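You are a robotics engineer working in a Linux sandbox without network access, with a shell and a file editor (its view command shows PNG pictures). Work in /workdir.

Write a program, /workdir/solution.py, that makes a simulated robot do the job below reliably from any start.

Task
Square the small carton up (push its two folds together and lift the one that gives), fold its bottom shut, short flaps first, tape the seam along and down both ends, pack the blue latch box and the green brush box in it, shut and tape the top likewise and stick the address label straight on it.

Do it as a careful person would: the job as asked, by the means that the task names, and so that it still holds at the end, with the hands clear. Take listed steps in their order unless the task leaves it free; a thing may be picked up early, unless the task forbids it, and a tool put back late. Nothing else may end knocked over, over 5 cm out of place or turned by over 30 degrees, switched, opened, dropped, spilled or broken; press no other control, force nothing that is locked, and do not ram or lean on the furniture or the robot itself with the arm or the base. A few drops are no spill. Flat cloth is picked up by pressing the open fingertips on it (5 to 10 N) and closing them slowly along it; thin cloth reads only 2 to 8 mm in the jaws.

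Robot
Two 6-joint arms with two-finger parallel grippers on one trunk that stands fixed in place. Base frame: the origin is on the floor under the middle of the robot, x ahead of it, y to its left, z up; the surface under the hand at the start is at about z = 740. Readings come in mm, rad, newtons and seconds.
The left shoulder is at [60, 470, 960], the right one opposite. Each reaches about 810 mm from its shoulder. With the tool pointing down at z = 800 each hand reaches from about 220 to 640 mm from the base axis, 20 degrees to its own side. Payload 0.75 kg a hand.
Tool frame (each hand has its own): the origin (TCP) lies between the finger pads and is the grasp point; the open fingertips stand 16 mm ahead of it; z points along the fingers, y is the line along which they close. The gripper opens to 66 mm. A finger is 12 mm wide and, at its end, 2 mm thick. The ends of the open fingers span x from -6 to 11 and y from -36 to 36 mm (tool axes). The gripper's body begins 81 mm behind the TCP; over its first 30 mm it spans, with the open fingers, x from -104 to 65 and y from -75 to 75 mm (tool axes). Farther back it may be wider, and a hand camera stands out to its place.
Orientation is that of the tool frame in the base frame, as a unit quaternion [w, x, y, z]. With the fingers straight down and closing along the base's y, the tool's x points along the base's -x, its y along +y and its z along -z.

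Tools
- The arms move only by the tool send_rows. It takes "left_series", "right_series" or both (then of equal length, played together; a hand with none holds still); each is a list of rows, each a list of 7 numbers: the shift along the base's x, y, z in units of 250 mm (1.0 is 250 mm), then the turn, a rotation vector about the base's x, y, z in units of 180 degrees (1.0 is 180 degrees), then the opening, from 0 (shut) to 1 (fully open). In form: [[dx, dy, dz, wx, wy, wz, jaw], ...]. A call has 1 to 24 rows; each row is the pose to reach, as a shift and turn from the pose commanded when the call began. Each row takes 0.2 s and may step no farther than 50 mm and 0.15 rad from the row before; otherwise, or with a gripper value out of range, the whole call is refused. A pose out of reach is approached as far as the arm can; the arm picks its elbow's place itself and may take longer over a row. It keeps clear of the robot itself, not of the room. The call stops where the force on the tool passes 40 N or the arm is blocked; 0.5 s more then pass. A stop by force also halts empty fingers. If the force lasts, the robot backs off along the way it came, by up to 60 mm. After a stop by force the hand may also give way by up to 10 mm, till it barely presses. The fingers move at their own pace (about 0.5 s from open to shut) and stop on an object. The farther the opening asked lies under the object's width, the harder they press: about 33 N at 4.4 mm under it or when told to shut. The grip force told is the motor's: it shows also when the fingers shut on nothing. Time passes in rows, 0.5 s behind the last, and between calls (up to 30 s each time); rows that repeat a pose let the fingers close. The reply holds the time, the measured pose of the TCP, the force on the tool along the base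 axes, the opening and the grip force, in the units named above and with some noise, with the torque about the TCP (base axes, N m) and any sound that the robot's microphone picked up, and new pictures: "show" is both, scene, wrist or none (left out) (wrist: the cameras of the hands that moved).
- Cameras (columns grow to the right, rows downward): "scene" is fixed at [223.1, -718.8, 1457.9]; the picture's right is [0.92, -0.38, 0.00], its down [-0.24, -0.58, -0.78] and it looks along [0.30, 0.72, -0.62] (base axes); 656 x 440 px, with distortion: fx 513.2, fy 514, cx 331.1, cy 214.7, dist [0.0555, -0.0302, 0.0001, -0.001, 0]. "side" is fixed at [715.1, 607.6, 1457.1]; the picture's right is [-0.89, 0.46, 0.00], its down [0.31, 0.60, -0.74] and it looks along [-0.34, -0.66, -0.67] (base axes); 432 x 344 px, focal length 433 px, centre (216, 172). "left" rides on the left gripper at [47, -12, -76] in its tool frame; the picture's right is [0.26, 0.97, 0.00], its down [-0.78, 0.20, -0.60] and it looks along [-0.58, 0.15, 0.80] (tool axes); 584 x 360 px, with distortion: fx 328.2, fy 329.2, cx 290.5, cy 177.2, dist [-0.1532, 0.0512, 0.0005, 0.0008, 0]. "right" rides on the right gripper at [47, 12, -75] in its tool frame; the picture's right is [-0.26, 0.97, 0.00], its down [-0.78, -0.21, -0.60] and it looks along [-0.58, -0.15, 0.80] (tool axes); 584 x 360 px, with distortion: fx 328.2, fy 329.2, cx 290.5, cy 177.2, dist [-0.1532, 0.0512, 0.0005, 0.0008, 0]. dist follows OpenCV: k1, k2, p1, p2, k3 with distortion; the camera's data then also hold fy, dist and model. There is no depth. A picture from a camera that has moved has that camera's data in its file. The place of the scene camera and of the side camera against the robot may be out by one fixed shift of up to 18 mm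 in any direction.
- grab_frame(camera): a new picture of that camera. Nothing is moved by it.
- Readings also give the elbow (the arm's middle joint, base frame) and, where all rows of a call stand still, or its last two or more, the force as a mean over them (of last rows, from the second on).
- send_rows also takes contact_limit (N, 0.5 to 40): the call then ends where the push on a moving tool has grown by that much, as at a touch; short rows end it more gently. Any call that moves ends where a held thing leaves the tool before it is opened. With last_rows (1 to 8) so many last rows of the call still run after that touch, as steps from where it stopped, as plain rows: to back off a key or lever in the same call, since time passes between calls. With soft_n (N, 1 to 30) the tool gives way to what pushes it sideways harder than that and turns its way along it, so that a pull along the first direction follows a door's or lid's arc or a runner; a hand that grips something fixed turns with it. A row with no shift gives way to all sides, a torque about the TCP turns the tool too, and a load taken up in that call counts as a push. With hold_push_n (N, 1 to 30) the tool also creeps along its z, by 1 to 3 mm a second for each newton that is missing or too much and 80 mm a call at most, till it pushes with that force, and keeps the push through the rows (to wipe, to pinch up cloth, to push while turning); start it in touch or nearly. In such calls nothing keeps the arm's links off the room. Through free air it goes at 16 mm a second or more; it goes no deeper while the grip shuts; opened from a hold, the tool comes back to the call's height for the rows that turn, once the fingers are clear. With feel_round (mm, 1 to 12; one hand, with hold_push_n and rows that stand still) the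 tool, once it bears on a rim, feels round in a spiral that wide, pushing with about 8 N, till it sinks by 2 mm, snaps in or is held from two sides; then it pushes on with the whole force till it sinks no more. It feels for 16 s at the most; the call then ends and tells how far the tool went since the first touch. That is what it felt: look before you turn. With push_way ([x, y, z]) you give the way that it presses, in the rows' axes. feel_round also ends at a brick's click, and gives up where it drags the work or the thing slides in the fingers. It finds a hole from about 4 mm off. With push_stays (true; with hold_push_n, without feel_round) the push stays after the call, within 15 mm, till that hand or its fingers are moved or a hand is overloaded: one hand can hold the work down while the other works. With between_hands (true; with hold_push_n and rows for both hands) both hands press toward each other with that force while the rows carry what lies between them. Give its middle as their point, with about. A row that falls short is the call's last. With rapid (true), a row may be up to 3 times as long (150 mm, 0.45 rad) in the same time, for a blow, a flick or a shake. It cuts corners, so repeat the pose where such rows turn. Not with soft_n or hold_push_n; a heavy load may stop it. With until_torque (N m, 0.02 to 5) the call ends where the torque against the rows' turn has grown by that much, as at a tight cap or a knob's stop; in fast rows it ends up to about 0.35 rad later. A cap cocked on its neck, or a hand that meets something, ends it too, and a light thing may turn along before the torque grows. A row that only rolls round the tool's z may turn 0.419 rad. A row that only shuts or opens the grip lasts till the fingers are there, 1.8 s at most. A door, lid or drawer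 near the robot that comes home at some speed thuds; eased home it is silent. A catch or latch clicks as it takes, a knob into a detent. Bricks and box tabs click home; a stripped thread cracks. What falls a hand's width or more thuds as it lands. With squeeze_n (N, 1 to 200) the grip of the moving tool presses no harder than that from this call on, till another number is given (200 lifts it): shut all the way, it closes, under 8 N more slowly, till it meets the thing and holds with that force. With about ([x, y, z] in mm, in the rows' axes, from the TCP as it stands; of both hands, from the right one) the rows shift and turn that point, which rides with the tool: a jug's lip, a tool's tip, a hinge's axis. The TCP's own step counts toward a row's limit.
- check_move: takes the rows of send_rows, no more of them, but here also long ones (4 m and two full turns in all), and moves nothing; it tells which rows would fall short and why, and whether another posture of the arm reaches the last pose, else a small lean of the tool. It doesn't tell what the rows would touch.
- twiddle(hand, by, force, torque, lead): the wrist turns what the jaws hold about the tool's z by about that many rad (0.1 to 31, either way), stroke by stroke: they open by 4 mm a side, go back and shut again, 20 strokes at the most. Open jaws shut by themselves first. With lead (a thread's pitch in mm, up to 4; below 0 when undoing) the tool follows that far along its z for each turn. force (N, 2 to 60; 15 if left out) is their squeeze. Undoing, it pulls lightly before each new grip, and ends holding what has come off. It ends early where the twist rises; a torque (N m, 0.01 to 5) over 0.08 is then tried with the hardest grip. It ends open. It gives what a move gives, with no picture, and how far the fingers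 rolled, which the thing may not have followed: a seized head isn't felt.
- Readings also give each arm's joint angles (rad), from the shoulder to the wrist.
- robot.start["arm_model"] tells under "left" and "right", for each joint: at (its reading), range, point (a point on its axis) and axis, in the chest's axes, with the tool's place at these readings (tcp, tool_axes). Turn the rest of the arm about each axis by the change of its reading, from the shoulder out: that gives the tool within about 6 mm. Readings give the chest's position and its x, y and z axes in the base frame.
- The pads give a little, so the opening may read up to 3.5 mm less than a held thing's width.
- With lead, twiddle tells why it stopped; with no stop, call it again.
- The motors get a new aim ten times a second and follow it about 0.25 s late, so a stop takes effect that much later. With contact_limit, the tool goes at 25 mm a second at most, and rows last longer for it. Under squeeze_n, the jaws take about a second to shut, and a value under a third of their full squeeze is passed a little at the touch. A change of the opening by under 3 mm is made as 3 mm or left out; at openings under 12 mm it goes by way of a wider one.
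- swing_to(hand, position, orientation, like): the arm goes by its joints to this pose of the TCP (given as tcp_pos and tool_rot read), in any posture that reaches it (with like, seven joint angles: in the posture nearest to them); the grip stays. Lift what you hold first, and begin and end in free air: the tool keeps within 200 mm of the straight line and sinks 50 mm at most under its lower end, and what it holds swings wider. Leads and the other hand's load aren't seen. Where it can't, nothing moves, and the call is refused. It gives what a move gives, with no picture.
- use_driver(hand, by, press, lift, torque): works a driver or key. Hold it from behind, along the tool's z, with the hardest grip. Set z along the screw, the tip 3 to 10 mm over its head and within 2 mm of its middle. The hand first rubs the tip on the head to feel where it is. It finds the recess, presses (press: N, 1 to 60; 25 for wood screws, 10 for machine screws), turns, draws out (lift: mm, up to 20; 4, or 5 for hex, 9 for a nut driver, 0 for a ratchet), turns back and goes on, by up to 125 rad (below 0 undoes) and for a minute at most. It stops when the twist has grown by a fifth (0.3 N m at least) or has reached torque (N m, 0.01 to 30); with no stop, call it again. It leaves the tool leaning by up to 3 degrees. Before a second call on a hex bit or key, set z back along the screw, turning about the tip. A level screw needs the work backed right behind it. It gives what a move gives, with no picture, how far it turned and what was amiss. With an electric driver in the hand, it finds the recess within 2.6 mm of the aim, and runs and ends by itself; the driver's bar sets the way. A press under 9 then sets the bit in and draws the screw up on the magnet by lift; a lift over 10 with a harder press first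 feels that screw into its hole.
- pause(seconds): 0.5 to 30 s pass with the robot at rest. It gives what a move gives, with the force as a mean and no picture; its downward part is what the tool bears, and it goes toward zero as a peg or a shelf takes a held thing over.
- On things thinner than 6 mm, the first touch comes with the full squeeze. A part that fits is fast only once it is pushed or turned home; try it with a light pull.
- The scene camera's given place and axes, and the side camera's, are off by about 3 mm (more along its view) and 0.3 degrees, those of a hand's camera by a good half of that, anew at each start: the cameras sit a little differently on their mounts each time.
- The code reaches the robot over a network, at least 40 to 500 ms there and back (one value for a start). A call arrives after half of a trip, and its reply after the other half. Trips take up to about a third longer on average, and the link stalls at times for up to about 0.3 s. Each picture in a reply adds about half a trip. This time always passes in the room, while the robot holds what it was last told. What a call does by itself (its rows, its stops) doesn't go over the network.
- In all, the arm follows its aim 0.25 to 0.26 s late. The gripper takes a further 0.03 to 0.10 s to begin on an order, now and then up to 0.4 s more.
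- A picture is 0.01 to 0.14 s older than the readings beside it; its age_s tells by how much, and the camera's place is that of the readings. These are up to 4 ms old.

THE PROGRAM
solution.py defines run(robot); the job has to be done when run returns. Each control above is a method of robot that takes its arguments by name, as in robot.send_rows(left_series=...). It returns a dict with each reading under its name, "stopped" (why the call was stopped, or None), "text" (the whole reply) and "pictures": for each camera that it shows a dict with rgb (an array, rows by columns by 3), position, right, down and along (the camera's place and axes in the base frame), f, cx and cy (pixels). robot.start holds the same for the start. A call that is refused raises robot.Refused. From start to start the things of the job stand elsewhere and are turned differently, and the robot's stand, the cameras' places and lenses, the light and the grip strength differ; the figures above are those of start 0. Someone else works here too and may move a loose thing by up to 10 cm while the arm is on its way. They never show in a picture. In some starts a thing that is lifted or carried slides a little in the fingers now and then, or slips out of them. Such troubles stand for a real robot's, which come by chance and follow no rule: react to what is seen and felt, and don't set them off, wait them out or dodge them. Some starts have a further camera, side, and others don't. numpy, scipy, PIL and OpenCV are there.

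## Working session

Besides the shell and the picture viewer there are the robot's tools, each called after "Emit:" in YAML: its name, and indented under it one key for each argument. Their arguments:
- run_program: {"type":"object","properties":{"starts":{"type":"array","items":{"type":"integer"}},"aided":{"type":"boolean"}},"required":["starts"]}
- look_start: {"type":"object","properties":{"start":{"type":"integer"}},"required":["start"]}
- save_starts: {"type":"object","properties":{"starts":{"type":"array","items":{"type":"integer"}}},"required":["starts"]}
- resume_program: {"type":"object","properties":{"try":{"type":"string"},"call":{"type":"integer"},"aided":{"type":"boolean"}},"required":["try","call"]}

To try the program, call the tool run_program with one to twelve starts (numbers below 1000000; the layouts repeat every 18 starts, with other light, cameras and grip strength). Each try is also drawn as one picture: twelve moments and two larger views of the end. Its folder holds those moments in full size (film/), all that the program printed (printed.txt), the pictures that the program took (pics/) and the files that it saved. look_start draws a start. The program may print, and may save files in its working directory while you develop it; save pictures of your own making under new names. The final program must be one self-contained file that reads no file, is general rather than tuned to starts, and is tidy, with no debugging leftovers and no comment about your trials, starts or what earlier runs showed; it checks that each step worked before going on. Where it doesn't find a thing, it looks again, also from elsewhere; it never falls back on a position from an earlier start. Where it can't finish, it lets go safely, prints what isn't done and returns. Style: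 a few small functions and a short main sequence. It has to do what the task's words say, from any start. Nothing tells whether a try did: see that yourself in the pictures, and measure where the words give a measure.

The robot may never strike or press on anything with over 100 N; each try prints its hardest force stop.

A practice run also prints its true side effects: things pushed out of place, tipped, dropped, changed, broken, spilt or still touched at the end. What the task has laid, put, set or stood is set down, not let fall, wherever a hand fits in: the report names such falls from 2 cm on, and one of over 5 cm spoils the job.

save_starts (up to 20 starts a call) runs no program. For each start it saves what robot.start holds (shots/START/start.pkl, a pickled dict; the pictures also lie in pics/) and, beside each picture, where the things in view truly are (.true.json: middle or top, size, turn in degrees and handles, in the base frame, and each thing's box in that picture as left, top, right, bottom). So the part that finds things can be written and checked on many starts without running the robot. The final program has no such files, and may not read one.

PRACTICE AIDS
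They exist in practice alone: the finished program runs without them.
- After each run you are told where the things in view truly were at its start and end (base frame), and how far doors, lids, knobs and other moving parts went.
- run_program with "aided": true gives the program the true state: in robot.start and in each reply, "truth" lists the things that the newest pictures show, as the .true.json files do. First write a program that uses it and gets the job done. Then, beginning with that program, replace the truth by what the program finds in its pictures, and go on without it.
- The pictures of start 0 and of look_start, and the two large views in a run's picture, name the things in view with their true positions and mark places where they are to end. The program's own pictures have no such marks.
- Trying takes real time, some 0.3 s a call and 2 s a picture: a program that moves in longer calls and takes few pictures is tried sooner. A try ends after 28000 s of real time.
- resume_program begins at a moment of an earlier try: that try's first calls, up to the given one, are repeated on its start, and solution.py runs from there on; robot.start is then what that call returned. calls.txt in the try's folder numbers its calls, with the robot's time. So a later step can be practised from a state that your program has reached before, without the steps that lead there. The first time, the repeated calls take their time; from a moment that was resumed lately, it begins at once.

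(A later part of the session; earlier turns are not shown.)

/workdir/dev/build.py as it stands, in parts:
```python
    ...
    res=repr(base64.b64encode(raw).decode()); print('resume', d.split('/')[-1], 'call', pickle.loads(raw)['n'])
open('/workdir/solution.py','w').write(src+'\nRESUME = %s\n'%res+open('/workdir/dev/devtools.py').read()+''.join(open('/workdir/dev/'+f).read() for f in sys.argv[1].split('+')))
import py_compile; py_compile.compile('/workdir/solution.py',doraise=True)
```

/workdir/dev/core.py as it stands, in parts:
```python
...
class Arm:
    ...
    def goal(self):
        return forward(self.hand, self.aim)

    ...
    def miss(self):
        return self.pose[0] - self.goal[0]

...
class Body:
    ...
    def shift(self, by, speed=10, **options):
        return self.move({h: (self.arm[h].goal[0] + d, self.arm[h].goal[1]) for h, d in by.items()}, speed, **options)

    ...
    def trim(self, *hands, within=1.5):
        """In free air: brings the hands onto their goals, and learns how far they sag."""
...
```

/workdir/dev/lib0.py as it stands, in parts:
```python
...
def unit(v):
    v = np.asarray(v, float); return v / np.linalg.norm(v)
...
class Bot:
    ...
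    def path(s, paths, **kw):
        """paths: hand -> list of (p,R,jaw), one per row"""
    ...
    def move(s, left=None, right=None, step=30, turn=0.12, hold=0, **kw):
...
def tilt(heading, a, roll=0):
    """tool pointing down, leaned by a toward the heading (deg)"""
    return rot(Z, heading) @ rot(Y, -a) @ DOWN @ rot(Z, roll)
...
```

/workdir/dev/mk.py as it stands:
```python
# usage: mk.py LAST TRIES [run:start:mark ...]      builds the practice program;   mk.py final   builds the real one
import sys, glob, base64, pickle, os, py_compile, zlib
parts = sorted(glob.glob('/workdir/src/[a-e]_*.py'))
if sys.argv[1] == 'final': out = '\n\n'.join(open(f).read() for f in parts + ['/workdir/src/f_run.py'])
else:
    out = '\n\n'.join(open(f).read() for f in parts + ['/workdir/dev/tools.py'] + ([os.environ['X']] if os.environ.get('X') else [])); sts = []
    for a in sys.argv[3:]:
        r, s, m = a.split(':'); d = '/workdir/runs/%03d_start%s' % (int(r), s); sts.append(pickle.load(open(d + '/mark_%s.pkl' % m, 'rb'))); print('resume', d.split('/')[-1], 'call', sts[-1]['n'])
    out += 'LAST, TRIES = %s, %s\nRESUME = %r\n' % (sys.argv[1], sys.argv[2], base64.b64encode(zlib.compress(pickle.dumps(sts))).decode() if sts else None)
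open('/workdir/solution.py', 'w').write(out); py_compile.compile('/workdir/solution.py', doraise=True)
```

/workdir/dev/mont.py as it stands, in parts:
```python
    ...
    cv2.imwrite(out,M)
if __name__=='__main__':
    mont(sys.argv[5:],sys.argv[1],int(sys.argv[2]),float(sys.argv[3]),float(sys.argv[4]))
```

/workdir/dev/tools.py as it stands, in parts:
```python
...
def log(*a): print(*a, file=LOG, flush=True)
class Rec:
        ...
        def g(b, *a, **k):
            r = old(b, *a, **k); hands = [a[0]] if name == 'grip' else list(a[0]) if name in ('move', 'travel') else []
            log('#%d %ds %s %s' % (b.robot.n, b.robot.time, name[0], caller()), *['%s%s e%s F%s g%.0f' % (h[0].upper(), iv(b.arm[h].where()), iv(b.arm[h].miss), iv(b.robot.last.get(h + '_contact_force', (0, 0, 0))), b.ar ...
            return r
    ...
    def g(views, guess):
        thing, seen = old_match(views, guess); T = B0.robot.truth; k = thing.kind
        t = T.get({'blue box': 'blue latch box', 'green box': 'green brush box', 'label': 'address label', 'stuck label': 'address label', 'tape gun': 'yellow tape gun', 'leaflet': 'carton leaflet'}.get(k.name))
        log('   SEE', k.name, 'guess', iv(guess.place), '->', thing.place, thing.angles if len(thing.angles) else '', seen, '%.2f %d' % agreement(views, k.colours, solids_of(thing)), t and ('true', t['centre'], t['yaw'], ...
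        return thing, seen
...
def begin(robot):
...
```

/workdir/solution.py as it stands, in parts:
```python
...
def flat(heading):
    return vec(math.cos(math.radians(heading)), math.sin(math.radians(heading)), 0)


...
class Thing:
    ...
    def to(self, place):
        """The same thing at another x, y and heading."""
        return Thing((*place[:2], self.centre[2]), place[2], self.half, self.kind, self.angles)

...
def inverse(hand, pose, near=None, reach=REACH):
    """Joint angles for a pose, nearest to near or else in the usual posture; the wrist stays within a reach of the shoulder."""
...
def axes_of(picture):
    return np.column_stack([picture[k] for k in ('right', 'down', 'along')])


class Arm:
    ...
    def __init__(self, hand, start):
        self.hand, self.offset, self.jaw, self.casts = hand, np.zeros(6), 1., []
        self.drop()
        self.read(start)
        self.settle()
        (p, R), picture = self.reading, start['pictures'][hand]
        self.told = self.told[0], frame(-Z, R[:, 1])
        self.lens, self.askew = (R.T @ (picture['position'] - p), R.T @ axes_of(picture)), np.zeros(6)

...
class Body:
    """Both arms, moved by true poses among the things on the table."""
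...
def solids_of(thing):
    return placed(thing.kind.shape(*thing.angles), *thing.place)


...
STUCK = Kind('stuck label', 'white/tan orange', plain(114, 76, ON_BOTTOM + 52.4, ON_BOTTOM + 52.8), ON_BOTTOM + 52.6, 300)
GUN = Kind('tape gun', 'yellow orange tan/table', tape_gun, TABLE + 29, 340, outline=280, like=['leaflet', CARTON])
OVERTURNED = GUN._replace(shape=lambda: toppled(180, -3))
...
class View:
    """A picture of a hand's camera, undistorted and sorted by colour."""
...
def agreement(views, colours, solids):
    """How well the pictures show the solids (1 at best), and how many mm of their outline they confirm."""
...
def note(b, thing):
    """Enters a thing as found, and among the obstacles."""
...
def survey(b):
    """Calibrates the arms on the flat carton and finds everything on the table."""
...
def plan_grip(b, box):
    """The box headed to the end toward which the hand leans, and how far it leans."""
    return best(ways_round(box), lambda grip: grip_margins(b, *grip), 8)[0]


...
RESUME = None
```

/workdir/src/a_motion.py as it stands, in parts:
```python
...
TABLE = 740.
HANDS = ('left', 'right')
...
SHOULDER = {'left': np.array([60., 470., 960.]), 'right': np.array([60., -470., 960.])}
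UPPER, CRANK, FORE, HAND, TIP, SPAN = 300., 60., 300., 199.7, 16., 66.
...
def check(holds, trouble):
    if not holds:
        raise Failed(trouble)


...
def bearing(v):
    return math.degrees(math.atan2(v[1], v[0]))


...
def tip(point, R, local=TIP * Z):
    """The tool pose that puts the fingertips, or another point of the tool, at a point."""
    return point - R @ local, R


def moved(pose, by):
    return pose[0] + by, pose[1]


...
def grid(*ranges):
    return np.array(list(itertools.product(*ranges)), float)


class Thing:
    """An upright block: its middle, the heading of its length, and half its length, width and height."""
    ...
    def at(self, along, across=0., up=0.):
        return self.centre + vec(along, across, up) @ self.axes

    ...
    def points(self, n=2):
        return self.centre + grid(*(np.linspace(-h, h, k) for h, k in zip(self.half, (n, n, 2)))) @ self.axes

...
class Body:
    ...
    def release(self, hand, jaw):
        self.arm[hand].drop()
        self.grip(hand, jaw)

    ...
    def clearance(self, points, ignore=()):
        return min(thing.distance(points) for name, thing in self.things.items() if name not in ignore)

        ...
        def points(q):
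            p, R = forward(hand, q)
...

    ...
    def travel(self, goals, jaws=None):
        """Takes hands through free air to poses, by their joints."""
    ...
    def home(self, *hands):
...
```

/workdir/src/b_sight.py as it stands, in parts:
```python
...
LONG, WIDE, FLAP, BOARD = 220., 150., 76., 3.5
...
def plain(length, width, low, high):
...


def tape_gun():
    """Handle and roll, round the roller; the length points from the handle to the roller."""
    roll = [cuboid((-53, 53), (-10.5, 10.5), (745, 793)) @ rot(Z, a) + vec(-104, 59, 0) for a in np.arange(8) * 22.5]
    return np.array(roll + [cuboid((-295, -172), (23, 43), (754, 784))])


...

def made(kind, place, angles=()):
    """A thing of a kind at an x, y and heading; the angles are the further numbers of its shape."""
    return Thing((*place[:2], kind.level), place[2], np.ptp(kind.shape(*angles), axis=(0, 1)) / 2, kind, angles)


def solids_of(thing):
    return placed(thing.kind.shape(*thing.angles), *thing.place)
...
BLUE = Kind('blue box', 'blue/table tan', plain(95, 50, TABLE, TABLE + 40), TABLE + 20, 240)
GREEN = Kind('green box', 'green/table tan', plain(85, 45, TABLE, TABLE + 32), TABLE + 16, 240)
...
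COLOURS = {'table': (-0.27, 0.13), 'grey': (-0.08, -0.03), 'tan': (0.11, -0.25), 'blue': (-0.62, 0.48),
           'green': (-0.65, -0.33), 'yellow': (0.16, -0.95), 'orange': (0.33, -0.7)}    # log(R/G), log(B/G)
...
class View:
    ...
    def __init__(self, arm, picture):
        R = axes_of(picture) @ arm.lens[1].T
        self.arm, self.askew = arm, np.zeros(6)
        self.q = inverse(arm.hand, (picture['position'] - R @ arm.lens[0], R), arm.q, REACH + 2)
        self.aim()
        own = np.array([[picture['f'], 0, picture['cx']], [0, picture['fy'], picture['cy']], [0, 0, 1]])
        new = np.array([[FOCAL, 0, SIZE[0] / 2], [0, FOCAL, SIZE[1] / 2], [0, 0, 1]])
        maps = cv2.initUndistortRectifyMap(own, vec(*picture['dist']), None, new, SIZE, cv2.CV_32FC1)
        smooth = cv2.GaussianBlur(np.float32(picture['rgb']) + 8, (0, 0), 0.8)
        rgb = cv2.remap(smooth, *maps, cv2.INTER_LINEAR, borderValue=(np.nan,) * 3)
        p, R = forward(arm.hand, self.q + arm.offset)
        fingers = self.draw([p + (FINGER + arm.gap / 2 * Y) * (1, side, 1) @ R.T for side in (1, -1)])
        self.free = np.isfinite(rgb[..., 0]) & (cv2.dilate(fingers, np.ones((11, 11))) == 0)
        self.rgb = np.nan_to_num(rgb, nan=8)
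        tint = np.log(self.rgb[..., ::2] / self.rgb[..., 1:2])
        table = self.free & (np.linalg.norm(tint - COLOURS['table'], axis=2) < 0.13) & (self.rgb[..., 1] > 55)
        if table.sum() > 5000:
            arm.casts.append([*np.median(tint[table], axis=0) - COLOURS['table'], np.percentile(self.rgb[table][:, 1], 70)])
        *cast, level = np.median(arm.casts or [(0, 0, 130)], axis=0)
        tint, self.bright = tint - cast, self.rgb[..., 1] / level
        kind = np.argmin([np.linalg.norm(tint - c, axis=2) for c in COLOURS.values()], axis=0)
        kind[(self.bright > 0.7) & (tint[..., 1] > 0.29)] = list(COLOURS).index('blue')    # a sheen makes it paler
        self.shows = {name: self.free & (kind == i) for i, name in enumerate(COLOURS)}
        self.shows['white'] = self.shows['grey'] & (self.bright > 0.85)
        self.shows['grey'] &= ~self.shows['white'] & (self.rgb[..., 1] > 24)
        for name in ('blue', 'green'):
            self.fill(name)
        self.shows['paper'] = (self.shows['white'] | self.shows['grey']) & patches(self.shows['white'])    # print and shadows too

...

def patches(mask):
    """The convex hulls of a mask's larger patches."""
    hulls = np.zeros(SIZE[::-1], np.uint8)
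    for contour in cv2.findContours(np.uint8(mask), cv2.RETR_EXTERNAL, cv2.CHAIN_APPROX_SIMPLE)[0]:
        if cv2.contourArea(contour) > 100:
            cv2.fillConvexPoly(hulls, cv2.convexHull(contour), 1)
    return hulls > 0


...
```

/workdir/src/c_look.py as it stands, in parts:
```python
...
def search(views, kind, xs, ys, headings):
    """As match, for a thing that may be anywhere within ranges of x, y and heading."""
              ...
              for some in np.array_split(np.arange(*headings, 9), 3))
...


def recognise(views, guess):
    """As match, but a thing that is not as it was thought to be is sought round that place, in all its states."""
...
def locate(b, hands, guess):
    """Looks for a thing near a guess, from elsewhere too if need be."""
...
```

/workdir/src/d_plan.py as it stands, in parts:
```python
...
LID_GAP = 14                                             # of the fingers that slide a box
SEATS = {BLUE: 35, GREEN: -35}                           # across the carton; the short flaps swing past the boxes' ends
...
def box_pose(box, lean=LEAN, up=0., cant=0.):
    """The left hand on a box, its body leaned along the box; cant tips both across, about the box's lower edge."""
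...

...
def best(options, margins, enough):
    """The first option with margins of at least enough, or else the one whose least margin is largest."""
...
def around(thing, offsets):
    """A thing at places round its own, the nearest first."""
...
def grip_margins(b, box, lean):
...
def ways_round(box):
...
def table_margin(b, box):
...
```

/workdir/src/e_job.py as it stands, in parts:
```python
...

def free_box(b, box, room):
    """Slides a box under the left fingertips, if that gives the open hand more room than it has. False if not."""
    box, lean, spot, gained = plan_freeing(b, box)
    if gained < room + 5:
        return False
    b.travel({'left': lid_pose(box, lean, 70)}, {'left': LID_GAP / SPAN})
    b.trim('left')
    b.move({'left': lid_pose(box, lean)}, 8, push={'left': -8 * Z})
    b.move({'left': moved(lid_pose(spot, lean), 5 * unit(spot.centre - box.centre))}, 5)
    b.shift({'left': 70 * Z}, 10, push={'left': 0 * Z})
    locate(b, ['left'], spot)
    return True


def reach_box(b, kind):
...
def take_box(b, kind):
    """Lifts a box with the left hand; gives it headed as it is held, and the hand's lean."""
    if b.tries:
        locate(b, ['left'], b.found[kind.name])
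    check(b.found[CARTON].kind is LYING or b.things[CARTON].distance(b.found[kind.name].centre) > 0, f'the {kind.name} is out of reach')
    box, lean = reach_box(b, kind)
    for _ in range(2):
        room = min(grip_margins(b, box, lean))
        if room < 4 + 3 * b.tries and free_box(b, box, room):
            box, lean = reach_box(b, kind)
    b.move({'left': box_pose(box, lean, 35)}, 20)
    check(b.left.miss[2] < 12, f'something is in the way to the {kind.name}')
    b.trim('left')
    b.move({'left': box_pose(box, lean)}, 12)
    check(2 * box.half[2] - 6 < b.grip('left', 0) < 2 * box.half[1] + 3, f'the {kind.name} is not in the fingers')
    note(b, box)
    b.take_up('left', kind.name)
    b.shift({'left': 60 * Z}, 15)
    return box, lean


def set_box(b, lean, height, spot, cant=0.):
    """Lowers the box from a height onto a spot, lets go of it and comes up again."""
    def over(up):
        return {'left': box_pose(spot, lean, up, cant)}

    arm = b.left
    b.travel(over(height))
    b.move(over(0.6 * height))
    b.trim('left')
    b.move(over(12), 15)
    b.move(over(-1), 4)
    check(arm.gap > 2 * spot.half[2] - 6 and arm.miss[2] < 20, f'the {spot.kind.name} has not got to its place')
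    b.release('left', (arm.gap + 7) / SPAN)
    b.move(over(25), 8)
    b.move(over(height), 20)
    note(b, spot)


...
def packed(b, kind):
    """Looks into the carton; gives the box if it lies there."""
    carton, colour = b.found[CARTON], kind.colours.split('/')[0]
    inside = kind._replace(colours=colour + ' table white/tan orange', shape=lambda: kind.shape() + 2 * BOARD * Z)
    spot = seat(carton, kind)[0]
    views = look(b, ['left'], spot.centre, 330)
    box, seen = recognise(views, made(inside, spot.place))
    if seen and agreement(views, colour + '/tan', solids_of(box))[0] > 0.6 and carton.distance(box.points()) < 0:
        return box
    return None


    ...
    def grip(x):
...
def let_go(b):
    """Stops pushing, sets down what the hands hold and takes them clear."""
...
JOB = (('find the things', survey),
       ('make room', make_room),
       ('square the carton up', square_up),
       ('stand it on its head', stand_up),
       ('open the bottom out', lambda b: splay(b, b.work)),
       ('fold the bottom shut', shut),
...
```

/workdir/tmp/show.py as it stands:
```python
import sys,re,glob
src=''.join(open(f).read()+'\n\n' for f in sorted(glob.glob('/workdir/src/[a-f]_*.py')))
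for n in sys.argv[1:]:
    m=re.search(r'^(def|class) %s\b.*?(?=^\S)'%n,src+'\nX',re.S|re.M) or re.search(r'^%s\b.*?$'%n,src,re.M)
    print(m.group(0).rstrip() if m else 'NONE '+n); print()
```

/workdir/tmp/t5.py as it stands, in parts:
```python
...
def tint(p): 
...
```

View /workdir/runs/066_start225/film.png

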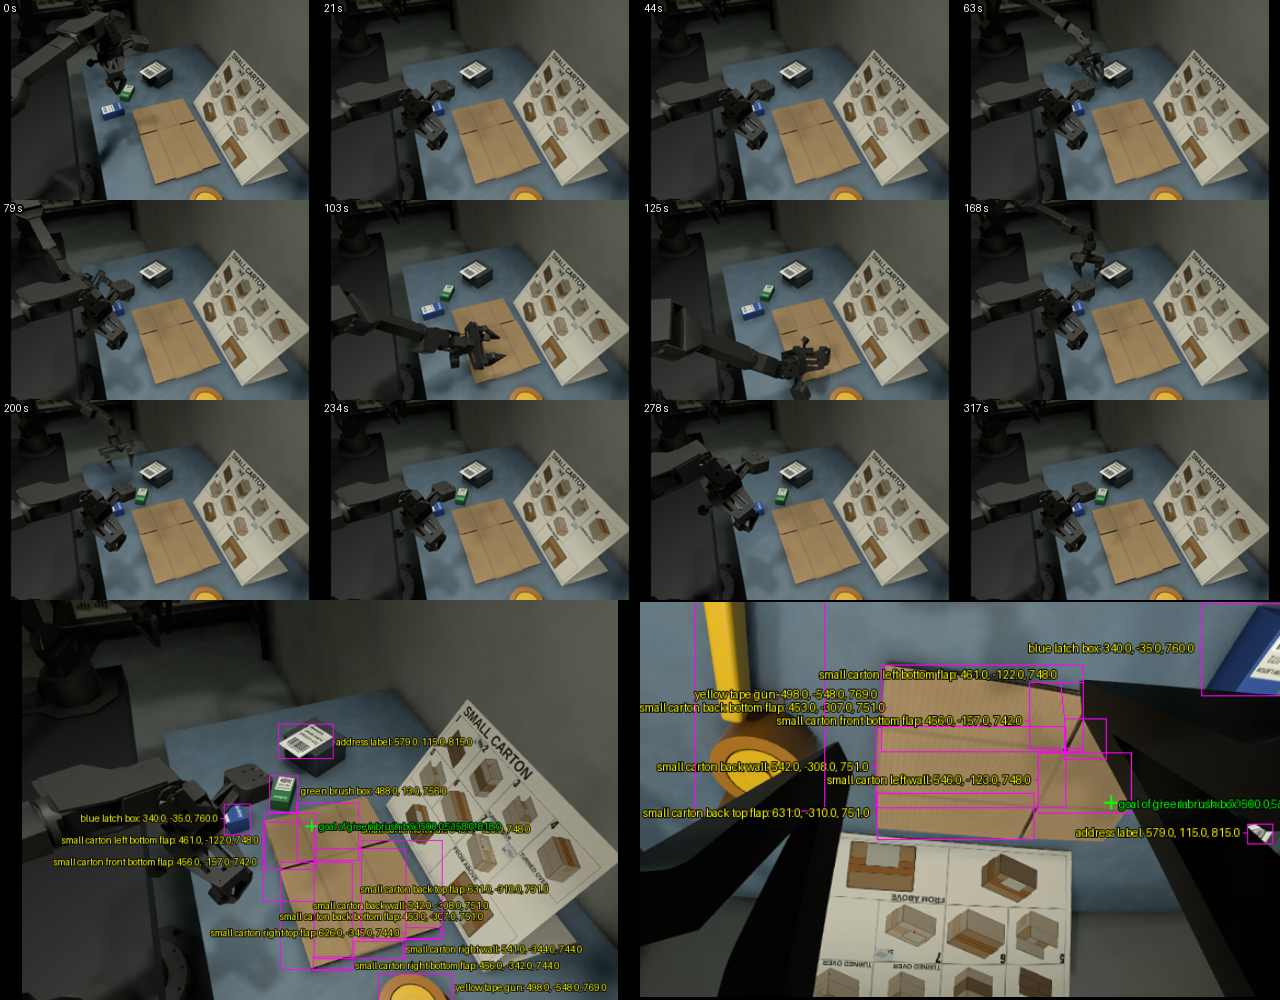

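```bash
cd /workdir; cp -r src tmp/src_v2; python3 tmp/show.py best around seat plan_parking parking_margins traffic_of put_back plan_freeing grip_margins; grep -n "BLUE\|GREEN\|SEATS\|\.level\|casts" src/*.py | cut -c1-190; cat dev/ed.py; cat dev/all.sh
```

```text
def best(options, margins, enough):
    """The first option with margins of at least enough, or else the one whose least margin is largest."""
    choice, top = None, -np.inf
    for option in options:
        least = enough
        for margin in margins(option):
            least = min(least, margin)
            if least <= top:
                break
        else:
            choice, top = option, least
            if top >= enough:
                break
    return choice, top

def around(thing, offsets):
    """A thing at places round its own, the nearest first."""
    return (thing.to(thing.place + d) for d in sorted(offsets, key=lambda d: np.linalg.norm(d * (1, 1, 2))))

def seat(carton, kind):
    """A box in its place in the carton, and the cant that keeps the hand off the wall."""
    box = Thing(carton.at(2, SEATS[kind], kind.level + 7 - carton.centre[2]), carton.heading, made(kind, (0, 0, 0)).half, kind)
    return box, -12 * np.sign(SEATS[kind])

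def plan_parking(b, box, lean):
    """The nearest place for a box that is out of the way and from which it can be packed."""
    spots = grid(range(b.front + 25, 640, 15), range(-40, b.edge - 20, 15), range(0, 360, 30)) - box.place
    spots[:, 2] = nearest(spots[:, 2], 0, 360)
    traffic = traffic_of(b)
    return best(around(box, spots), lambda spot: parking_margins(b, spot, lean, traffic), 20)[0]

def parking_margins(b, spot, lean, traffic):
    """What is there now counts for more than what may pass later."""
    corners, own = spot.points(5), [CARTON, spot.kind.name]
    yield table_margin(b, spot)
    yield 4 * (min(b.clearance(corners + up * Z, own) for up in (0, 35, 70)) - 8)
    yield 8 + spot.distance(traffic) / 2
    opened = bounds(bent(b.packing, 90, -45, 0, -45, 0))
    for pose in (box_pose(spot, *p) for p in ((LEAN, 0), (LEAN, 120), (lean, 0))):
        yield min(4 * (b.room('left', pose, SPAN, own) - 8), opened.distance(hull(pose, SPAN)))

def traffic_of(b):
    """Points, low over the table, that the hands and the carton have yet to pass."""
    poses, points = [*working_poses(b.work, 'left'), *packing_poses(b.packing)], [footprint(b.work), footprint(b.packing)]
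    carton = b.found[CARTON]
    if carton.kind is LYING:
        squaring, _ = plan_squaring(b, carton)
        poses += squaring_poses(squaring)
        points += [swept(squaring), bounds(carton).points(12)]
    points = np.vstack(points + [hull(pose, gap) for _, pose, gap in poses])
    return points[points[:, 2] < 830]

def put_back(b, hand):
    """Sets what a hand holds down where it belongs."""
    arm = b.arm[hand]
    name, origin = arm.holds, arm.origin
    b.shift({hand: 40 * Z}, 5, push={hand: 0 * Z})
    b.travel({hand: moved(origin, 175 * Z)})
    b.move({hand: moved(origin, 20 * Z)}, 8)
    arm.weight = 0
    b.move({hand: origin}, 5)
    b.release(hand, 1)
    note(b, b.found[name])
    b.move({hand: moved(origin, -90 * origin[1][:, 2])}, 20)

def plan_freeing(b, box):
    """How to press on a hemmed-in box, the nearest place to slide it to where the open hand has room, and that room."""
    def pressing(there, lean):
        return (b.room('left', lid_pose(there, lean, up), LID_GAP, own) for up in (0, 20, 40))

    def margins(spot):
        yield table_margin(b, spot)
        yield from grip_margins(b, spot, lean)
        for there in map(box.to, np.linspace(box.place, spot.place, 5)[1:]):
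            yield 22 + 4 * min(b.clearance(there.points(9), own) - tightest, *pressing(there, lean))

    own = [box.kind.name]
    (box, lean), room = best(ways_round(box), lambda way: pressing(*way), 8)
    tightest = min(b.clearance(box.points(9), own), 6)
    spot, gained = best(around(box, grid(range(-80, 81, 10), range(-80, 81, 10), [0])), margins, 20)
    return box, lean, spot, min(gained, 22 + 8 * room)

def grip_margins(b, box, lean):
    poses = [box_pose(box, lean, up) for up in (0, 18, 38, 57)] + [hover_pose(box, lean)]
    return (b.room('left', pose, SPAN, [box.kind.name]) for pose in poses)

src/a_motion.py:231:        self.hand, self.offset, self.jaw, self.casts = hand, np.zeros(6), 1., []
src/b_sight.py:75:    return Thing((*place[:2], kind.level), place[2], np.ptp(kind.shape(*angles), axis=(0, 1)) / 2, kind, angles)
src/b_sight.py:91:BLUE = Kind('blue box', 'blue/table tan', plain(95, 50, TABLE, TABLE + 40), TABLE + 20, 240)
src/b_sight.py:92:GREEN = Kind('green box', 'green/table tan', plain(85, 45, TABLE, TABLE + 32), TABLE + 16, 240)
src/b_sight.py:133:            arm.casts.append([*np.median(tint[table], axis=0) - COLOURS['table'], np.percentile(self.rgb[table][:, 1], 70)])
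src/b_sight.py:134:        *cast, level = np.median(arm.casts or [(0, 0, 130)], axis=0)
src/c_look.py:196:                          (BLUE, (200, 720), (-250, 480), (0, 180)), (GREEN, (200, 720), (-250, 480), (0, 180))):
src/d_plan.py:14:SEATS = {BLUE: 35, GREEN: -35}                           # across the carton; the short flaps swing past the boxes' ends
src/d_plan.py:161:    box = Thing(carton.at(2, SEATS[kind], kind.level + 7 - carton.centre[2]), carton.heading, made(kind, (0, 0, 0)).half, kind)
src/d_plan.py:162:    return box, -12 * np.sign(SEATS[kind])
src/d_plan.py:244:    for kind in SEATS:
src/d_plan.py:275:LOOSE = (CARTON, BLUE.name, GREEN.name)
src/e_job.py:76:    for kind in sorted(SEATS, key=lambda kind: -b.found[kind.name].centre[1]):
src/e_job.py:707:       ('pack the blue box', lambda b: pack(b, BLUE)),
src/e_job.py:708:       ('pack the green box', lambda b: pack(b, GREEN)),
A,B,C,D,E_,F='/workdir/src/a_motion.py','/workdir/src/b_sight.py','/workdir/src/c_look.py','/workdir/src/d_plan.py','/workdir/src/e_job.py','/workdir/src/f_run.py'
def sub(f,a,b,n=1):
    s=open(f).read(); assert s.count(a)>=1,(f,a); open(f,'w').write(s.replace(a,b,n))
def fn(f,name,text):
    """replace top-level function name by text"""
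    import re
    s=open(f).read(); a=re.search(r'^def %s\('%name,s,re.M).start(); m=re.search(r'\n\n\n(?=\S)',s[a:]); b=a+m.start() if m else len(s.rstrip('\n'))
    open(f,'w').write(s[:a]+text.strip('\n')+s[b:] if text else s[:a]+s[b+3:])
def meth(f,name,text):
    import re
    s=open(f).read(); a=re.search(r'^    def %s\('%name,s,re.M).start(); m=re.search(r'\n\n(?=    def |    @|\n)',s[a:]); b=a+m.start() if m else len(s.rstrip('\n'))
    open(f,'w').write(s[:a]+text.strip('\n')+s[b:])
cd /workdir; timeout 560 python3 dev/fake.py $1 > tmp/d1.txt 2>&1 & timeout 560 python3 dev/fake.py $2 > tmp/d2.txt 2>&1; wait; cat tmp/d1.txt tmp/d2.txt
```

```bash
cd /workdir; cat > tmp/e5.py <<'E'
import sys; sys.path.insert(0,'/workdir/dev'); from ed import *
# colour cast
sub(A, "self.hand, self.offset, self.jaw, self.casts = hand, np.zeros(6), 1., []\n",
       "self.hand, self.offset, self.jaw, self.tints, self.casts = hand, np.zeros(6), 1., 0, []\n")
sub(B, """        table = self.free & (np.linalg.norm(tint - COLOURS['table'], axis=2) < 0.13) & (self.rgb[..., 1] > 55)
""", """        lit = self.free & (self.rgb[..., 1] > 55)
        arm.tints = arm.tints + np.histogram2d(*tint[lit].T, 100, [(-1, 1)] * 2)[0]
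        table = lit & (np.linalg.norm(tint - table_tint(arm.tints), axis=2) < 0.1)
""")
sub(B, "def patches(mask):", '''def table_tint(counts):
    """About how a camera shows the table: its colour cast puts table and carton where its pictures have most pixels."""
    density, casts = np.sqrt(cv2.GaussianBlur(counts, (0, 0), 1.5)), grid(range(-15, 33), range(-30, 20)) / 100
    score = sum(map_coordinates(density, (casts + COLOURS[name] + 0.99).T * 50, order=1) for name in ('table', 'tan'))
    return casts[score.argmax()] + COLOURS['table']


def patches(mask):''')
# boxes that lie on their side
sub(B, "def tape_gun():", '''def small_box(length, width, height):
    def shape(roll=0):
        across, up = (height, width) if roll > 45 else (width, height)
        return plain(length, across, TABLE, TABLE + up)()
    return shape


def tape_gun():''')
fn(B, 'made', '''
def made(kind, place, angles=()):
    """A thing of a kind at an x, y and heading; the angles are the further numbers of its shape."""
    solids = kind.shape(*angles)
    return Thing((*place[:2], kind.level or solids[..., 2].mean()), place[2], np.ptp(solids, axis=(0, 1)) / 2, kind, angles)
''')
sub(B, "plain(95, 50, TABLE, TABLE + 40), TABLE + 20, 240)", "small_box(95, 50, 40), None, 240, ((0,), (90,)))")
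sub(B, "plain(85, 45, TABLE, TABLE + 32), TABLE + 16, 240)", "small_box(85, 45, 32), None, 240, ((0,), (90,)))")
sub(D, "    box = Thing(carton.at(2, SEATS[kind], kind.level + 7 - carton.centre[2]), carton.heading, made(kind, (0, 0, 0)).half, kind)\n    return box, -12 * np.sign(SEATS[kind])",
       "    box = made(kind, (*carton.at(2, SEATS[kind])[:2], carton.heading))\n    return Thing(box.at(0, 0, 2 * BOARD), box.heading, box.half, kind), -12 * np.sign(SEATS[kind])")
sub(E_, "shape=lambda: kind.shape() + 2 * BOARD * Z)", "shape=lambda *roll: kind.shape(*roll) + 2 * BOARD * Z)")
sub(E_, "    box, seen = recognise(views, made(inside, spot.place))", "    box, seen = recognise(views, made(inside, spot.place, b.found[kind.name].angles))")
sub(E_, """    check(2 * box.half[2] - 6 < b.grip('left', 0) < 2 * box.half[1] + 3, f'the {kind.name} is not in the fingers')
""", """    check(b.left.miss[2] < 10, f'a fingertip has landed on something at the {kind.name}')
    check(2 * min(box.half) - 6 < b.grip('left', 0) < 2 * max(box.half[1:]) + 3, f'the {kind.name} is not in the fingers')
""")
sub(E_, "arm.gap > 2 * spot.half[2] - 6", "arm.gap > 2 * min(spot.half) - 6")
# boxes out of reach
fn(D, 'lid_pose', '''
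def lid_pose(box, R, up=0.):
    """The left fingertips, with the tool's axes at R, on the middle of a box's top."""
    return tip(box.at(0, 0, box.half[2] + up + max(-11 * R[2, 0], 6 * R[2, 0])), R)
''')
fn(D, 'plan_freeing', '''
def plan_freeing(b, box):
    """How to press on a box that is hemmed in or too far off, the nearest place to slide it to, and the hand's room there."""
    def pressing(there, R):
        return (b.room('left', lid_pose(there, R, up), LID_GAP, own) for up in (0, 20, 40, 70))

    def margins(spot):
        yield table_margin(b, spot)
        for there in map(box.to, np.linspace(box.place, spot.place, 6)[1:]):
            yield 22 + 4 * min(b.clearance(there.points(9), own) - tightest, *pressing(there, R))
        yield best(ways_round(spot), lambda grip: grip_margins(b, *grip), 20)[1]

    own, away = [box.kind.name], bearing(box.centre - SHOULDER['left'])
    axes = (tilt(away + side, lean) for lean in (0, 12, 24, 36, 45) for side in sorted(range(-180, 180, 20), key=abs))
    R, room = best(axes, lambda R: pressing(box, R), 10)
    tightest = min(b.clearance(box.points(9), own), 6)
    spot, gained = best(around(box, grid(range(-120, 121, 12), range(-120, 121, 12), [0])), margins, 20)
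    return R, spot, min(gained, 22 + 8 * room)
''')
fn(E_, 'free_box', '''
def free_box(b, box, room):
    """Slides a box under the left fingertips, if that gives the open hand more room than it has. False if not."""
    R, spot, gained = plan_freeing(b, box)
    if gained < room + 5:
        return False
    b.travel({'left': lid_pose(box, R, 70)}, {'left': LID_GAP / SPAN})
    b.trim('left')
    b.move({'left': lid_pose(box, R)}, 8, push={'left': -8 * Z})
    b.move({'left': moved(lid_pose(spot, R), 5 * unit(spot.centre - box.centre))}, 5)
    b.shift({'left': 70 * Z}, 10, push={'left': 0 * Z})
    locate(b, ['left'], spot)
    return True
''')
E
python3 tmp/e5.py; python3 dev/mk.py final; grep -n "^def bent" -A6 src/d_plan.py; sed -n '/^def pack(/,/^$/p' src/e_job.py | head -3
python3 - <<'E'
import glob,re,collections
c=collections.Counter()
for f in glob.glob('/workdir/runs/0[56]*/log.txt'):
    L=[l for l in open(f) if ' take_box' in l]
    for a,b in zip(L,L[1:]):
        if ' g take_box' in b:
            m=re.search(r'L\(.*?\) e\((\S+) (\S+) (\S+)\)',a); g=int(re.search(r' g(\d+)',b).group(1)); c[(int(m.group(3)), g>25)]+=1
print(sorted(c.items()))
E
```

```text
213:def bent(carton, *angles):
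214-    return made(carton.kind, carton.place, angles)
215-
216-
217-def squaring_poses(carton):
218-    squared = Thing(carton.at(27), carton.heading, angles=[90])    # it slides as its walls are bent
219-    yield from (('left', stop_pose(carton, out, up), 0) for out, up in ((-15, 0), (15, 0), (20, 90)))
def pack(b, kind):
    carton = b.found[CARTON]
    b.home('right')
[((-7, True), 1), ((-6, True), 1), ((-5, True), 2), ((-4, True), 3), ((-3, True), 30), ((-2, False), 1), ((-2, True), 64), ((-1, False), 2), ((-1, True), 76), ((0, False), 2), ((0, True), 68), ((1, True), 34), ((2, True), 16), ((3, True), 16), ((4, True), 6), ((6, True), 1), ((7, True), 1), ((14, False), 1), ((28, False), 1), ((33, False), 1)]
```

Emit:
save_starts:
  starts: [217,218,219,220,221,222,223,224,225,226,227,228]

```text
shots/217: start.pkl, pics/000_scene.true.json, pics/000_right.true.json, pics/000_left.true.json, pics/000_side.true.json
shots/218: start.pkl, pics/000_scene.true.json, pics/000_right.true.json, pics/000_left.true.json, pics/000_side.true.json
shots/219: start.pkl, pics/000_scene.true.json, pics/000_right.true.json, pics/000_left.true.json, pics/000_side.true.json
shots/220: start.pkl, pics/000_scene.true.json, pics/000_right.true.json, pics/000_left.true.json, pics/000_side.true.json
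shots/221: start.pkl, pics/000_scene.true.json, pics/000_right.true.json, pics/000_left.true.json, pics/000_side.true.json
shots/222: start.pkl, pics/000_scene.true.json, pics/000_right.true.json, pics/000_left.true.json, pics/000_side.true.json
shots/223: start.pkl, pics/000_scene.true.json, pics/000_right.true.json, pics/000_left.true.json, pics/000_side.true.json
shots/224: start.pkl, pics/000_scene.true.json, pics/000_right.true.json, pics/000_left.true.json, pics/000_side.true.json
shots/225: start.pkl, pics/000_scene.true.json, pics/000_right.true.json, pics/000_left.true.json, pics/000_side.true.json
shots/226: start.pkl, pics/000_scene.true.json, pics/000_right.true.json, pics/000_left.true.json, pics/000_side.true.json
shots/227: start.pkl, pics/000_scene.true.json, pics/000_right.true.json, pics/000_left.true.json, pics/000_side.true.json
shots/228: start.pkl, pics/000_scene.true.json, pics/000_right.true.json, pics/000_left.true.json, pics/000_side.true.json
```

```bash
cd /workdir; cat > tmp/off.py <<'E'
import sys, glob, json, pickle, importlib.util, time, numpy as np, cv2
np.set_printoptions(precision=2, suppress=True, linewidth=200)
def load(p, n):
    s = importlib.util.spec_from_file_location(n, p); m = importlib.util.module_from_spec(s); s.loader.exec_module(m); return m
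class R:
    def __init__(s, st): s.start = pickle.load(open(f'shots/{st}/start.pkl', 'rb'))
def view(S, b, f):
    d = json.load(open(f[:-4] + '.json')); d = {k: np.array(v) if isinstance(v, list) else v for k, v in d.items()}
    d['rgb'] = cv2.imread(f)[..., ::-1]; arm = b.arm[f[:-4].split('_')[-1]]
    Rm = S.axes_of(d) @ arm.lens[1].T; arm.q = S.inverse(arm.hand, (d['position'] - Rm @ arm.lens[0], Rm)); arm.gap = 66
    return S.View(arm, d)
def surveyed(S, run, st):
    b = S.Body(R(st)); fs = [f for f in sorted(glob.glob(f'runs/{run}_start{st}/pics/*.png')) if '/000_' not in f][:19]
    views = [view(S, b, f) for f in fs]
    S.sweep = lambda b: views[:5]; S.calibration_views = lambda b, h, c: [v for v in views[5:] if v.arm.hand == h]; b.home = lambda *a: None
    S.survey(b); return b
if __name__ == '__main__':
    for st in sys.argv[2:]:
        for n, p in (('old', 'tmp/final_v2.py'), ('new', 'solution.py')):
            if n not in sys.argv[1]: continue
            S = load(p, n)
            try:
                b = surveyed(S, '066', st)
                print(st, n, *[np.median(a.casts, axis=0) for a in b.arm.values()], *[np.round(b.found[k].place, 0) for k in ('carton', 'label', 'tape gun', 'blue box', 'green box')], b.front, b.edge, flush=True)
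            except Exception as e: print(st, n, repr(e), flush=True)
E
time (OMP_NUM_THREADS=1 python3 tmp/off.py oldnew 228 225 219 217 > tmp/d1.txt 2>&1 & OMP_NUM_THREADS=1 python3 tmp/off.py oldnew 227 218 222 220 > tmp/d2.txt 2>&1; wait); cat tmp/d1.txt tmp/d2.txt
```

```text
228 old Failed('the flat carton is not to be seen clearly')
228 new [  0.19  -0.1  126.26] [  0.07  -0.04 135.81] [ 411. -169.  -89.] [540.  32.   6.] [ 553. -579.   11.] [304.  40. -18.] [348. 189. 177.] 192 364
225 old [  0.11  -0.06 116.44] [  0.1   -0.07 113.48] [ 544. -156.  -91.] [576. 115.  24.] [ 636. -609.   -6.] [338. -35.   4.] [428.  60.  56.] 248 368
225 new [  0.13  -0.07 128.08] [  0.14  -0.09 124.18] [ 546. -155.  -91.] [578. 116.  25.] [ 637. -611.   -7.] [339. -34.   4.] [429.  61.  56.] 248 368
219 old AttributeError("'R' object has no attribute 'send_rows'")
219 new [  0.12  -0.05 158.36] [  0.12  -0.06 170.73] [ 391. -153.  -72.] [468. 245.   7.] [ 609. -535.    3.] [306. 188. 118.] [289. 361.  75.] 176 468
217 old [  0.01  -0.   124.21] [  0.07  -0.05 128.01] [ 437.  -81. -118.] [478. 232.  19.] [ 596. -570.   -5.] [356. 154. 145.] [535.  97. 172.] 244 472
217 new [  0.01  -0.   124.29] [  0.07  -0.05 127.98] [ 437.  -81. -118.] [478. 233.  19.] [ 596. -569.   -5.] [356. 154. 145.] [535.  97.  -8.] 244 472
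227 old [  0.03   0.05 151.99] [  0.05   0.01 124.57] [ 421. -141.  -80.] [599. 223. -15.] [ 664. -536.   10.] [414.  55.   6.] [419. 198. 107.] 244 472
227 new [  0.03   0.05 151.83] [  0.05   0.01 124.61] [ 421. -141.  -80.] [599. 223. -15.] [ 664. -536.   10.] [414.  55.   6.] [419. 198. 107.] 244 472
218 old [  0.08  -0.08 120.84] [  0.07  -0.08 165.04] [ 431. -279.  -90.] [528. -41.  32.] [ 617. -664.   38.] [273. -82.  54.] [344. 114.  31.] 192 216
218 new [  0.1   -0.1  128.47] [  0.08  -0.08 165.39] [ 431. -280.  -90.] [530. -42.  32.] [ 617. -666.   37.] [274. -82.  54.] [345. 115.  30.] 192 216
222 old [  0.05   0.01 153.4 ] [  0.05   0.   154.94] [ 374. -114.  -64.] [580. 150.   7.] [ 611. -552.   18.] [442.  84. 191.] [310. 112.  79.] 248 368
222 new [  0.05   0.01 153.51] [  0.05   0.   154.96] [ 374. -114.  -64.] [580. 150.   7.] [ 612. -552.   18.] [442.  84.  12.] [310. 112.  79.] 248 368
220 old [  0.06  -0.02 157.91] [  0.03   0.01 138.67] [ 555. -235. -114.] [561. 136.  -5.] [ 672. -622.   23.] [407.  -4.   9.] [373. 110. 152.] 296 316
220 new AttributeError("'R' object has no attribute 'send_rows'")
real	3m11.473s
user	5m50.474s
sys	0m5.091s
```

```bash
cd /workdir; cat > tmp/off2.py <<'E'
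import sys; sys.path.insert(0, 'tmp'); from off import *
S = load('solution.py', 'new')
if sys.argv[1] == 'a':
    b = surveyed(S, '066', 222)
    for n in (399, 416, 418, 423, 429, 431, 433, 445, 450, 452, 454):
        v = view(S, b, f'runs/066_start222/pics/{n}_left.png')
        t, seen = S.recognise([v], b.found['green box'].to((315, 150, 80)))
        print(n, t.place, t.angles, t.half, t.centre[2], seen, S.agreement([v], t.kind.colours, S.solids_of(t)), flush=True)
    for n, k in ((375, S.BLUE),):
        v = view(S, b, f'runs/066_start222/pics/{n}_left.png'); t, seen = S.recognise([v], b.found[k.name].to((470, 240, 80))); print(n, t.place, t.angles, seen)
    S.locate = lambda b, h, t: (print('locate', t.kind.name, t.place), t)[1]
    surveyed(S, '066', 220)
else:
    b = surveyed(S, '066', 225); rng = np.random.default_rng(0)
    for n in (91, 117, 136):
        v = view(S, b, f'runs/066_start225/pics/{n:03d}_left.png'); t, seen = S.recognise([v], b.found['green box']); print(n, t.place, t.angles, seen)
    def trial(name, place):
        old = b.found[name]; box = S.note(b, old.to(place)); out = [name, np.round(box.place)]
        if b.clearance(box.points(9), [name]) > 3 and S.table_margin(b, box) > 0:
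            for _ in range(2):
                g, lean = S.plan_grip(b, box); room = min(S.grip_margins(b, g, lean)); out += ['lean', lean, 'room', round(room)]
                if room >= 4: break
                t0 = time.time(); Rm, spot, gained = S.plan_freeing(b, g); out += ['-> press', round(np.degrees(np.arccos(-Rm[2, 2]))), np.round(spot.place - g.place), round(gained), f'{time.time() - t0:.1f}s']
                if gained < room + 5: out += ['STUCK']; break
                box = S.note(b, spot)
            if len(out) > 6: print(*out, flush=True)
        S.note(b, old)
    trial('green box', (486, 14, 60))
    for name in ('green box', 'blue box'):
        for a in range(0, 360, 30):
            for d in (60, 100): trial(name, b.found[name].place + d * S.flat(a))
E
time (OMP_NUM_THREADS=1 python3 tmp/off2.py a > tmp/d1.txt 2>&1 & OMP_NUM_THREADS=1 python3 tmp/off2.py b > tmp/d2.txt 2>&1; wait); cat tmp/d1.txt tmp/d2.txt
```

```text
399 [287.07 198.96  89.46] [0.] [42.5 22.5 16. ] 756.0 True (np.float32(0.9337983), np.int64(231))
416 [317.87 170.23  74.37] [90.] [42.5 16.  22.5] 762.5 True (np.float32(0.9350597), np.int64(259))
418 [320.48 166.78  69.15] [] [42.5 22.5 16. ] 756.0 True (np.float32(0.70145816), np.int64(217))
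423 [317.22 168.86  74.51] [90.] [42.5 16.  22.5] 762.5 True (np.float32(0.940365), np.int64(301))
429 [317.85 168.34  74.31] [90.] [42.5 16.  22.5] 762.5 True (np.float32(0.94696367), np.int64(238))
431 [318.58 167.32  73.45] [90.] [42.5 16.  22.5] 762.5 True (np.float32(0.8548422), np.int64(364))
433 [319.08 168.38  75.07] [90.] [42.5 16.  22.5] 762.5 True (np.float32(0.8920216), np.int64(315))
445 [366.45 228.54  24.11] [90.] [42.5 16.  22.5] 762.5 False (np.float32(-0.13290323), np.int64(28))
450 [317.85 168.27  74.27] [90.] [42.5 16.  22.5] 762.5 True (np.float32(0.94131964), np.int64(238))
452 [318.37 167.26  73.52] [90.] [42.5 16.  22.5] 762.5 True (np.float32(0.85674816), np.int64(371))
454 [319.26 168.81  74.54] [90.] [42.5 16.  22.5] 762.5 True (np.float32(0.8929426), np.int64(308))
375 [465.18 202.19  29.98] [0.] True
locate label [561.26 135.94  -4.22]
91 [488.13  15.79  61.44] [0.] True
117 [487.52  15.76  61.04] [0.] True
136 [487.52  15.65  61.03] [0.] True
green box [486.  14.  60.] lean 36 room -9 -> press 12 [-48.   0.   0.] 20 0.6s lean 12 room 21
green box [481.  31.  56.] lean 12 room -1 -> press 12 [-24.  24.   0.] 20 0.4s lean 12 room 10
green box [515.  11.  56.] lean 36 room -35 -> press 24 [-72.  12.   0.] 20 1.4s lean 12 room 20
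blue box [ 289. -121.    4.] lean 24 room -13 -> press 24 [24. 48.  0.] 20 0.7s lean 12 room 15
blue box [339. -94.   4.] lean 36 room 0 -> press 24 [ 0. 24.  0.] 20 0.3s lean 24 room 20
blue box [ 339. -134.    4.] lean 45 room -27 -> press 24 [-12.  60.   0.] 20 1.2s lean 12 room 9
real	1m1.477s
user	1m34.556s
sys	0m1.090s
```

```bash
cd /workdir; cat > dev/x_far.py <<'E'
def shove(b, kind, xy):
    box = locate(b, ['left'], b.found[kind.name]); spot = box.to((*xy, box.heading)); R = tilt(bearing(spot.centre - SHOULDER['left']), 36)
    b.travel({'left': lid_pose(box, R, 70)}, {'left': LID_GAP / SPAN}); b.trim('left')
    b.move({'left': lid_pose(box, R)}, 8, push={'left': -8 * Z})
    b.move({'left': moved(lid_pose(spot, R), 5 * unit(spot.centre - box.centre))}, 5)
    b.shift({'left': 70 * Z}, 10, push={'left': 0 * Z}); b.home('left'); log('SHOVED', kind.name)
def topple(b, kind):
    box, lean = take_box(b, kind)
    cant = max((68, -68), key=lambda c: b.room('left', box_pose(box, 0, 22, c), SPAN, [kind.name]))
    log('TOPPLE', kind.name, cant, b.room('left', box_pose(box, 0, 22, cant), SPAN, [kind.name]))
    b.move({'left': [box_pose(box, 0, 60, cant), box_pose(box, 0, 22, cant)]}, 12); b.release('left', 1); note(b, box)
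    b.move({'left': moved(b.left.goal, -60 * b.left.goal[1][:, 2] + 20 * Z)}, 10); b.shift({'left': 60 * Z}); b.home('left')
def run(robot):
    b, first = begin(robot); b.tries = 0
    for a in b.arm.values(): a.tints = 0
    for k in (BLUE, GREEN): note(b, made(k, b.found[k.name].place))
    try:
        if first == 1: shove(b, GREEN, (505, 8)); shove(b, BLUE, (325, -125)); last = 1
        else: topple(b, GREEN); topple(b, BLUE); last = 12
        for name, step in JOB[first:last + 1]:
            log('STEP', name)
            for b.tries in range(4):
                try: step(b); break
                except Failed as e: log('FAILED', name, e); print('FAILED', name, e); let_go(b)
        b.home(*HANDS)
    except Exception: log(traceback.format_exc()); print(traceback.format_exc())
E
grep -n "def unpack_thing" -B8 -A14 dev/tools.py; X=dev/x_far.py python3 dev/mk.py 15 4 67:225:1 67:225:10
```

```text
55-    G = globals(); old_match = G['match']
56-    def g(views, guess):
57-        thing, seen = old_match(views, guess); T = B0.robot.truth; k = thing.kind
58-        t = T.get({'blue box': 'blue latch box', 'green box': 'green brush box', 'label': 'address label', 'stuck label': 'address label', 'tape gun': 'yellow tape gun', 'leaflet': 'carton leaflet'}.get(k.name))
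59-        log('   SEE', k.name, 'guess', iv(guess.place), '->', thing.place, thing.angles if len(thing.angles) else '', seen, '%.2f %d' % agreement(views, k.colours, solids_of(thing)), t and ('true', t['centre'], t['yaw'], t.get('tilt')) or state(B0.robot.last))
60-        return thing, seen
61-    if not DRY: G['match'] = g
62-def pack_thing(t): return dict(centre=t.centre, heading=t.heading, half=t.half, kind=t.kind and [n for n in KINDS if globals()[n] is t.kind][0], angles=t.angles)
63:def unpack_thing(d): return Thing(**dict(d, kind=d['kind'] and globals()[d['kind']]))
64-KINDS = 'OVERTURNED ON_ROLL ON_ROLLER STUCK BLUE GREEN LABEL GUN LEAFLET LYING INVERTED UPRIGHT'.split()
65-def mark(b, name, step):
66-    st = dict(n=b.robot.n, step=step, truth=b.robot.truth, arms={h: dict(a.__dict__) for h, a in b.arm.items()}, things={k: pack_thing(t) for k, t in b.things.items()}, found={k: pack_thing(t) for k, t in b.found.items()},
67-              fallen={k: pack_thing(t) for k, t in b.fallen.items()}, other={k: v for k, v in b.__dict__.items() if k in ('front', 'edge')}, places={k: pack_thing(v) for k, v in b.__dict__.items() if k in ('work', 'packing')})
68-    pickle.dump(st, open('mark_%s.pkl' % name, 'wb')); log('== mark', name, 'call', b.robot.n, JOB[step][0] if step < len(JOB) else 'end')
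69-def begin(robot):
70-    global B0
71-    spy(); rec = Rec(robot)
72-    if not RESUME: b = B0 = rec.body = Body(rec); return b, 0
73-    p = robot.start['left_tcp_pos'] + robot.start['right_tcp_pos'] if isinstance(robot.start['left_tcp_pos'], list) else np.r_[robot.start['left_tcp_pos'], robot.start['right_tcp_pos']]
74-    sts = pickle.loads(zlib.decompress(base64.b64decode(RESUME)))
75-    st = min(sts, key=lambda s: np.abs(np.r_[s['arms']['left']['reading'][0], s['arms']['right']['reading'][0]] - p).sum())
76-    b = B0 = rec.body = Body.__new__(Body); b.robot, b.heard, b.arm = rec, '', {}
77-    for h in HANDS: b.arm[h] = Arm.__new__(Arm); b.arm[h].__dict__.update(st['arms'][h]); setattr(b, h, b.arm[h])
resume 067_start225 call 52
resume 067_start225 call 321
```

```bash
cd /workdir; python3 - <<'E'
import sys; sys.path.insert(0,'/workdir/dev'); from ed import *
sub('/workdir/dev/x_far.py', "    b, first = begin(robot); b.tries = 0", "    global RESUME\n    sts = pickle.loads(zlib.decompress(base64.b64decode(RESUME))); RESUME = base64.b64encode(zlib.compress(pickle.dumps([sts[int(robot.start['time_s'] > 400)]])))\n    b, first = begin(robot); b.tries = 0")
E
X=dev/x_far.py python3 dev/mk.py 15 4 67:225:1 67:225:10
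```

```text
resume 067_start225 call 52
resume 067_start225 call 321
```

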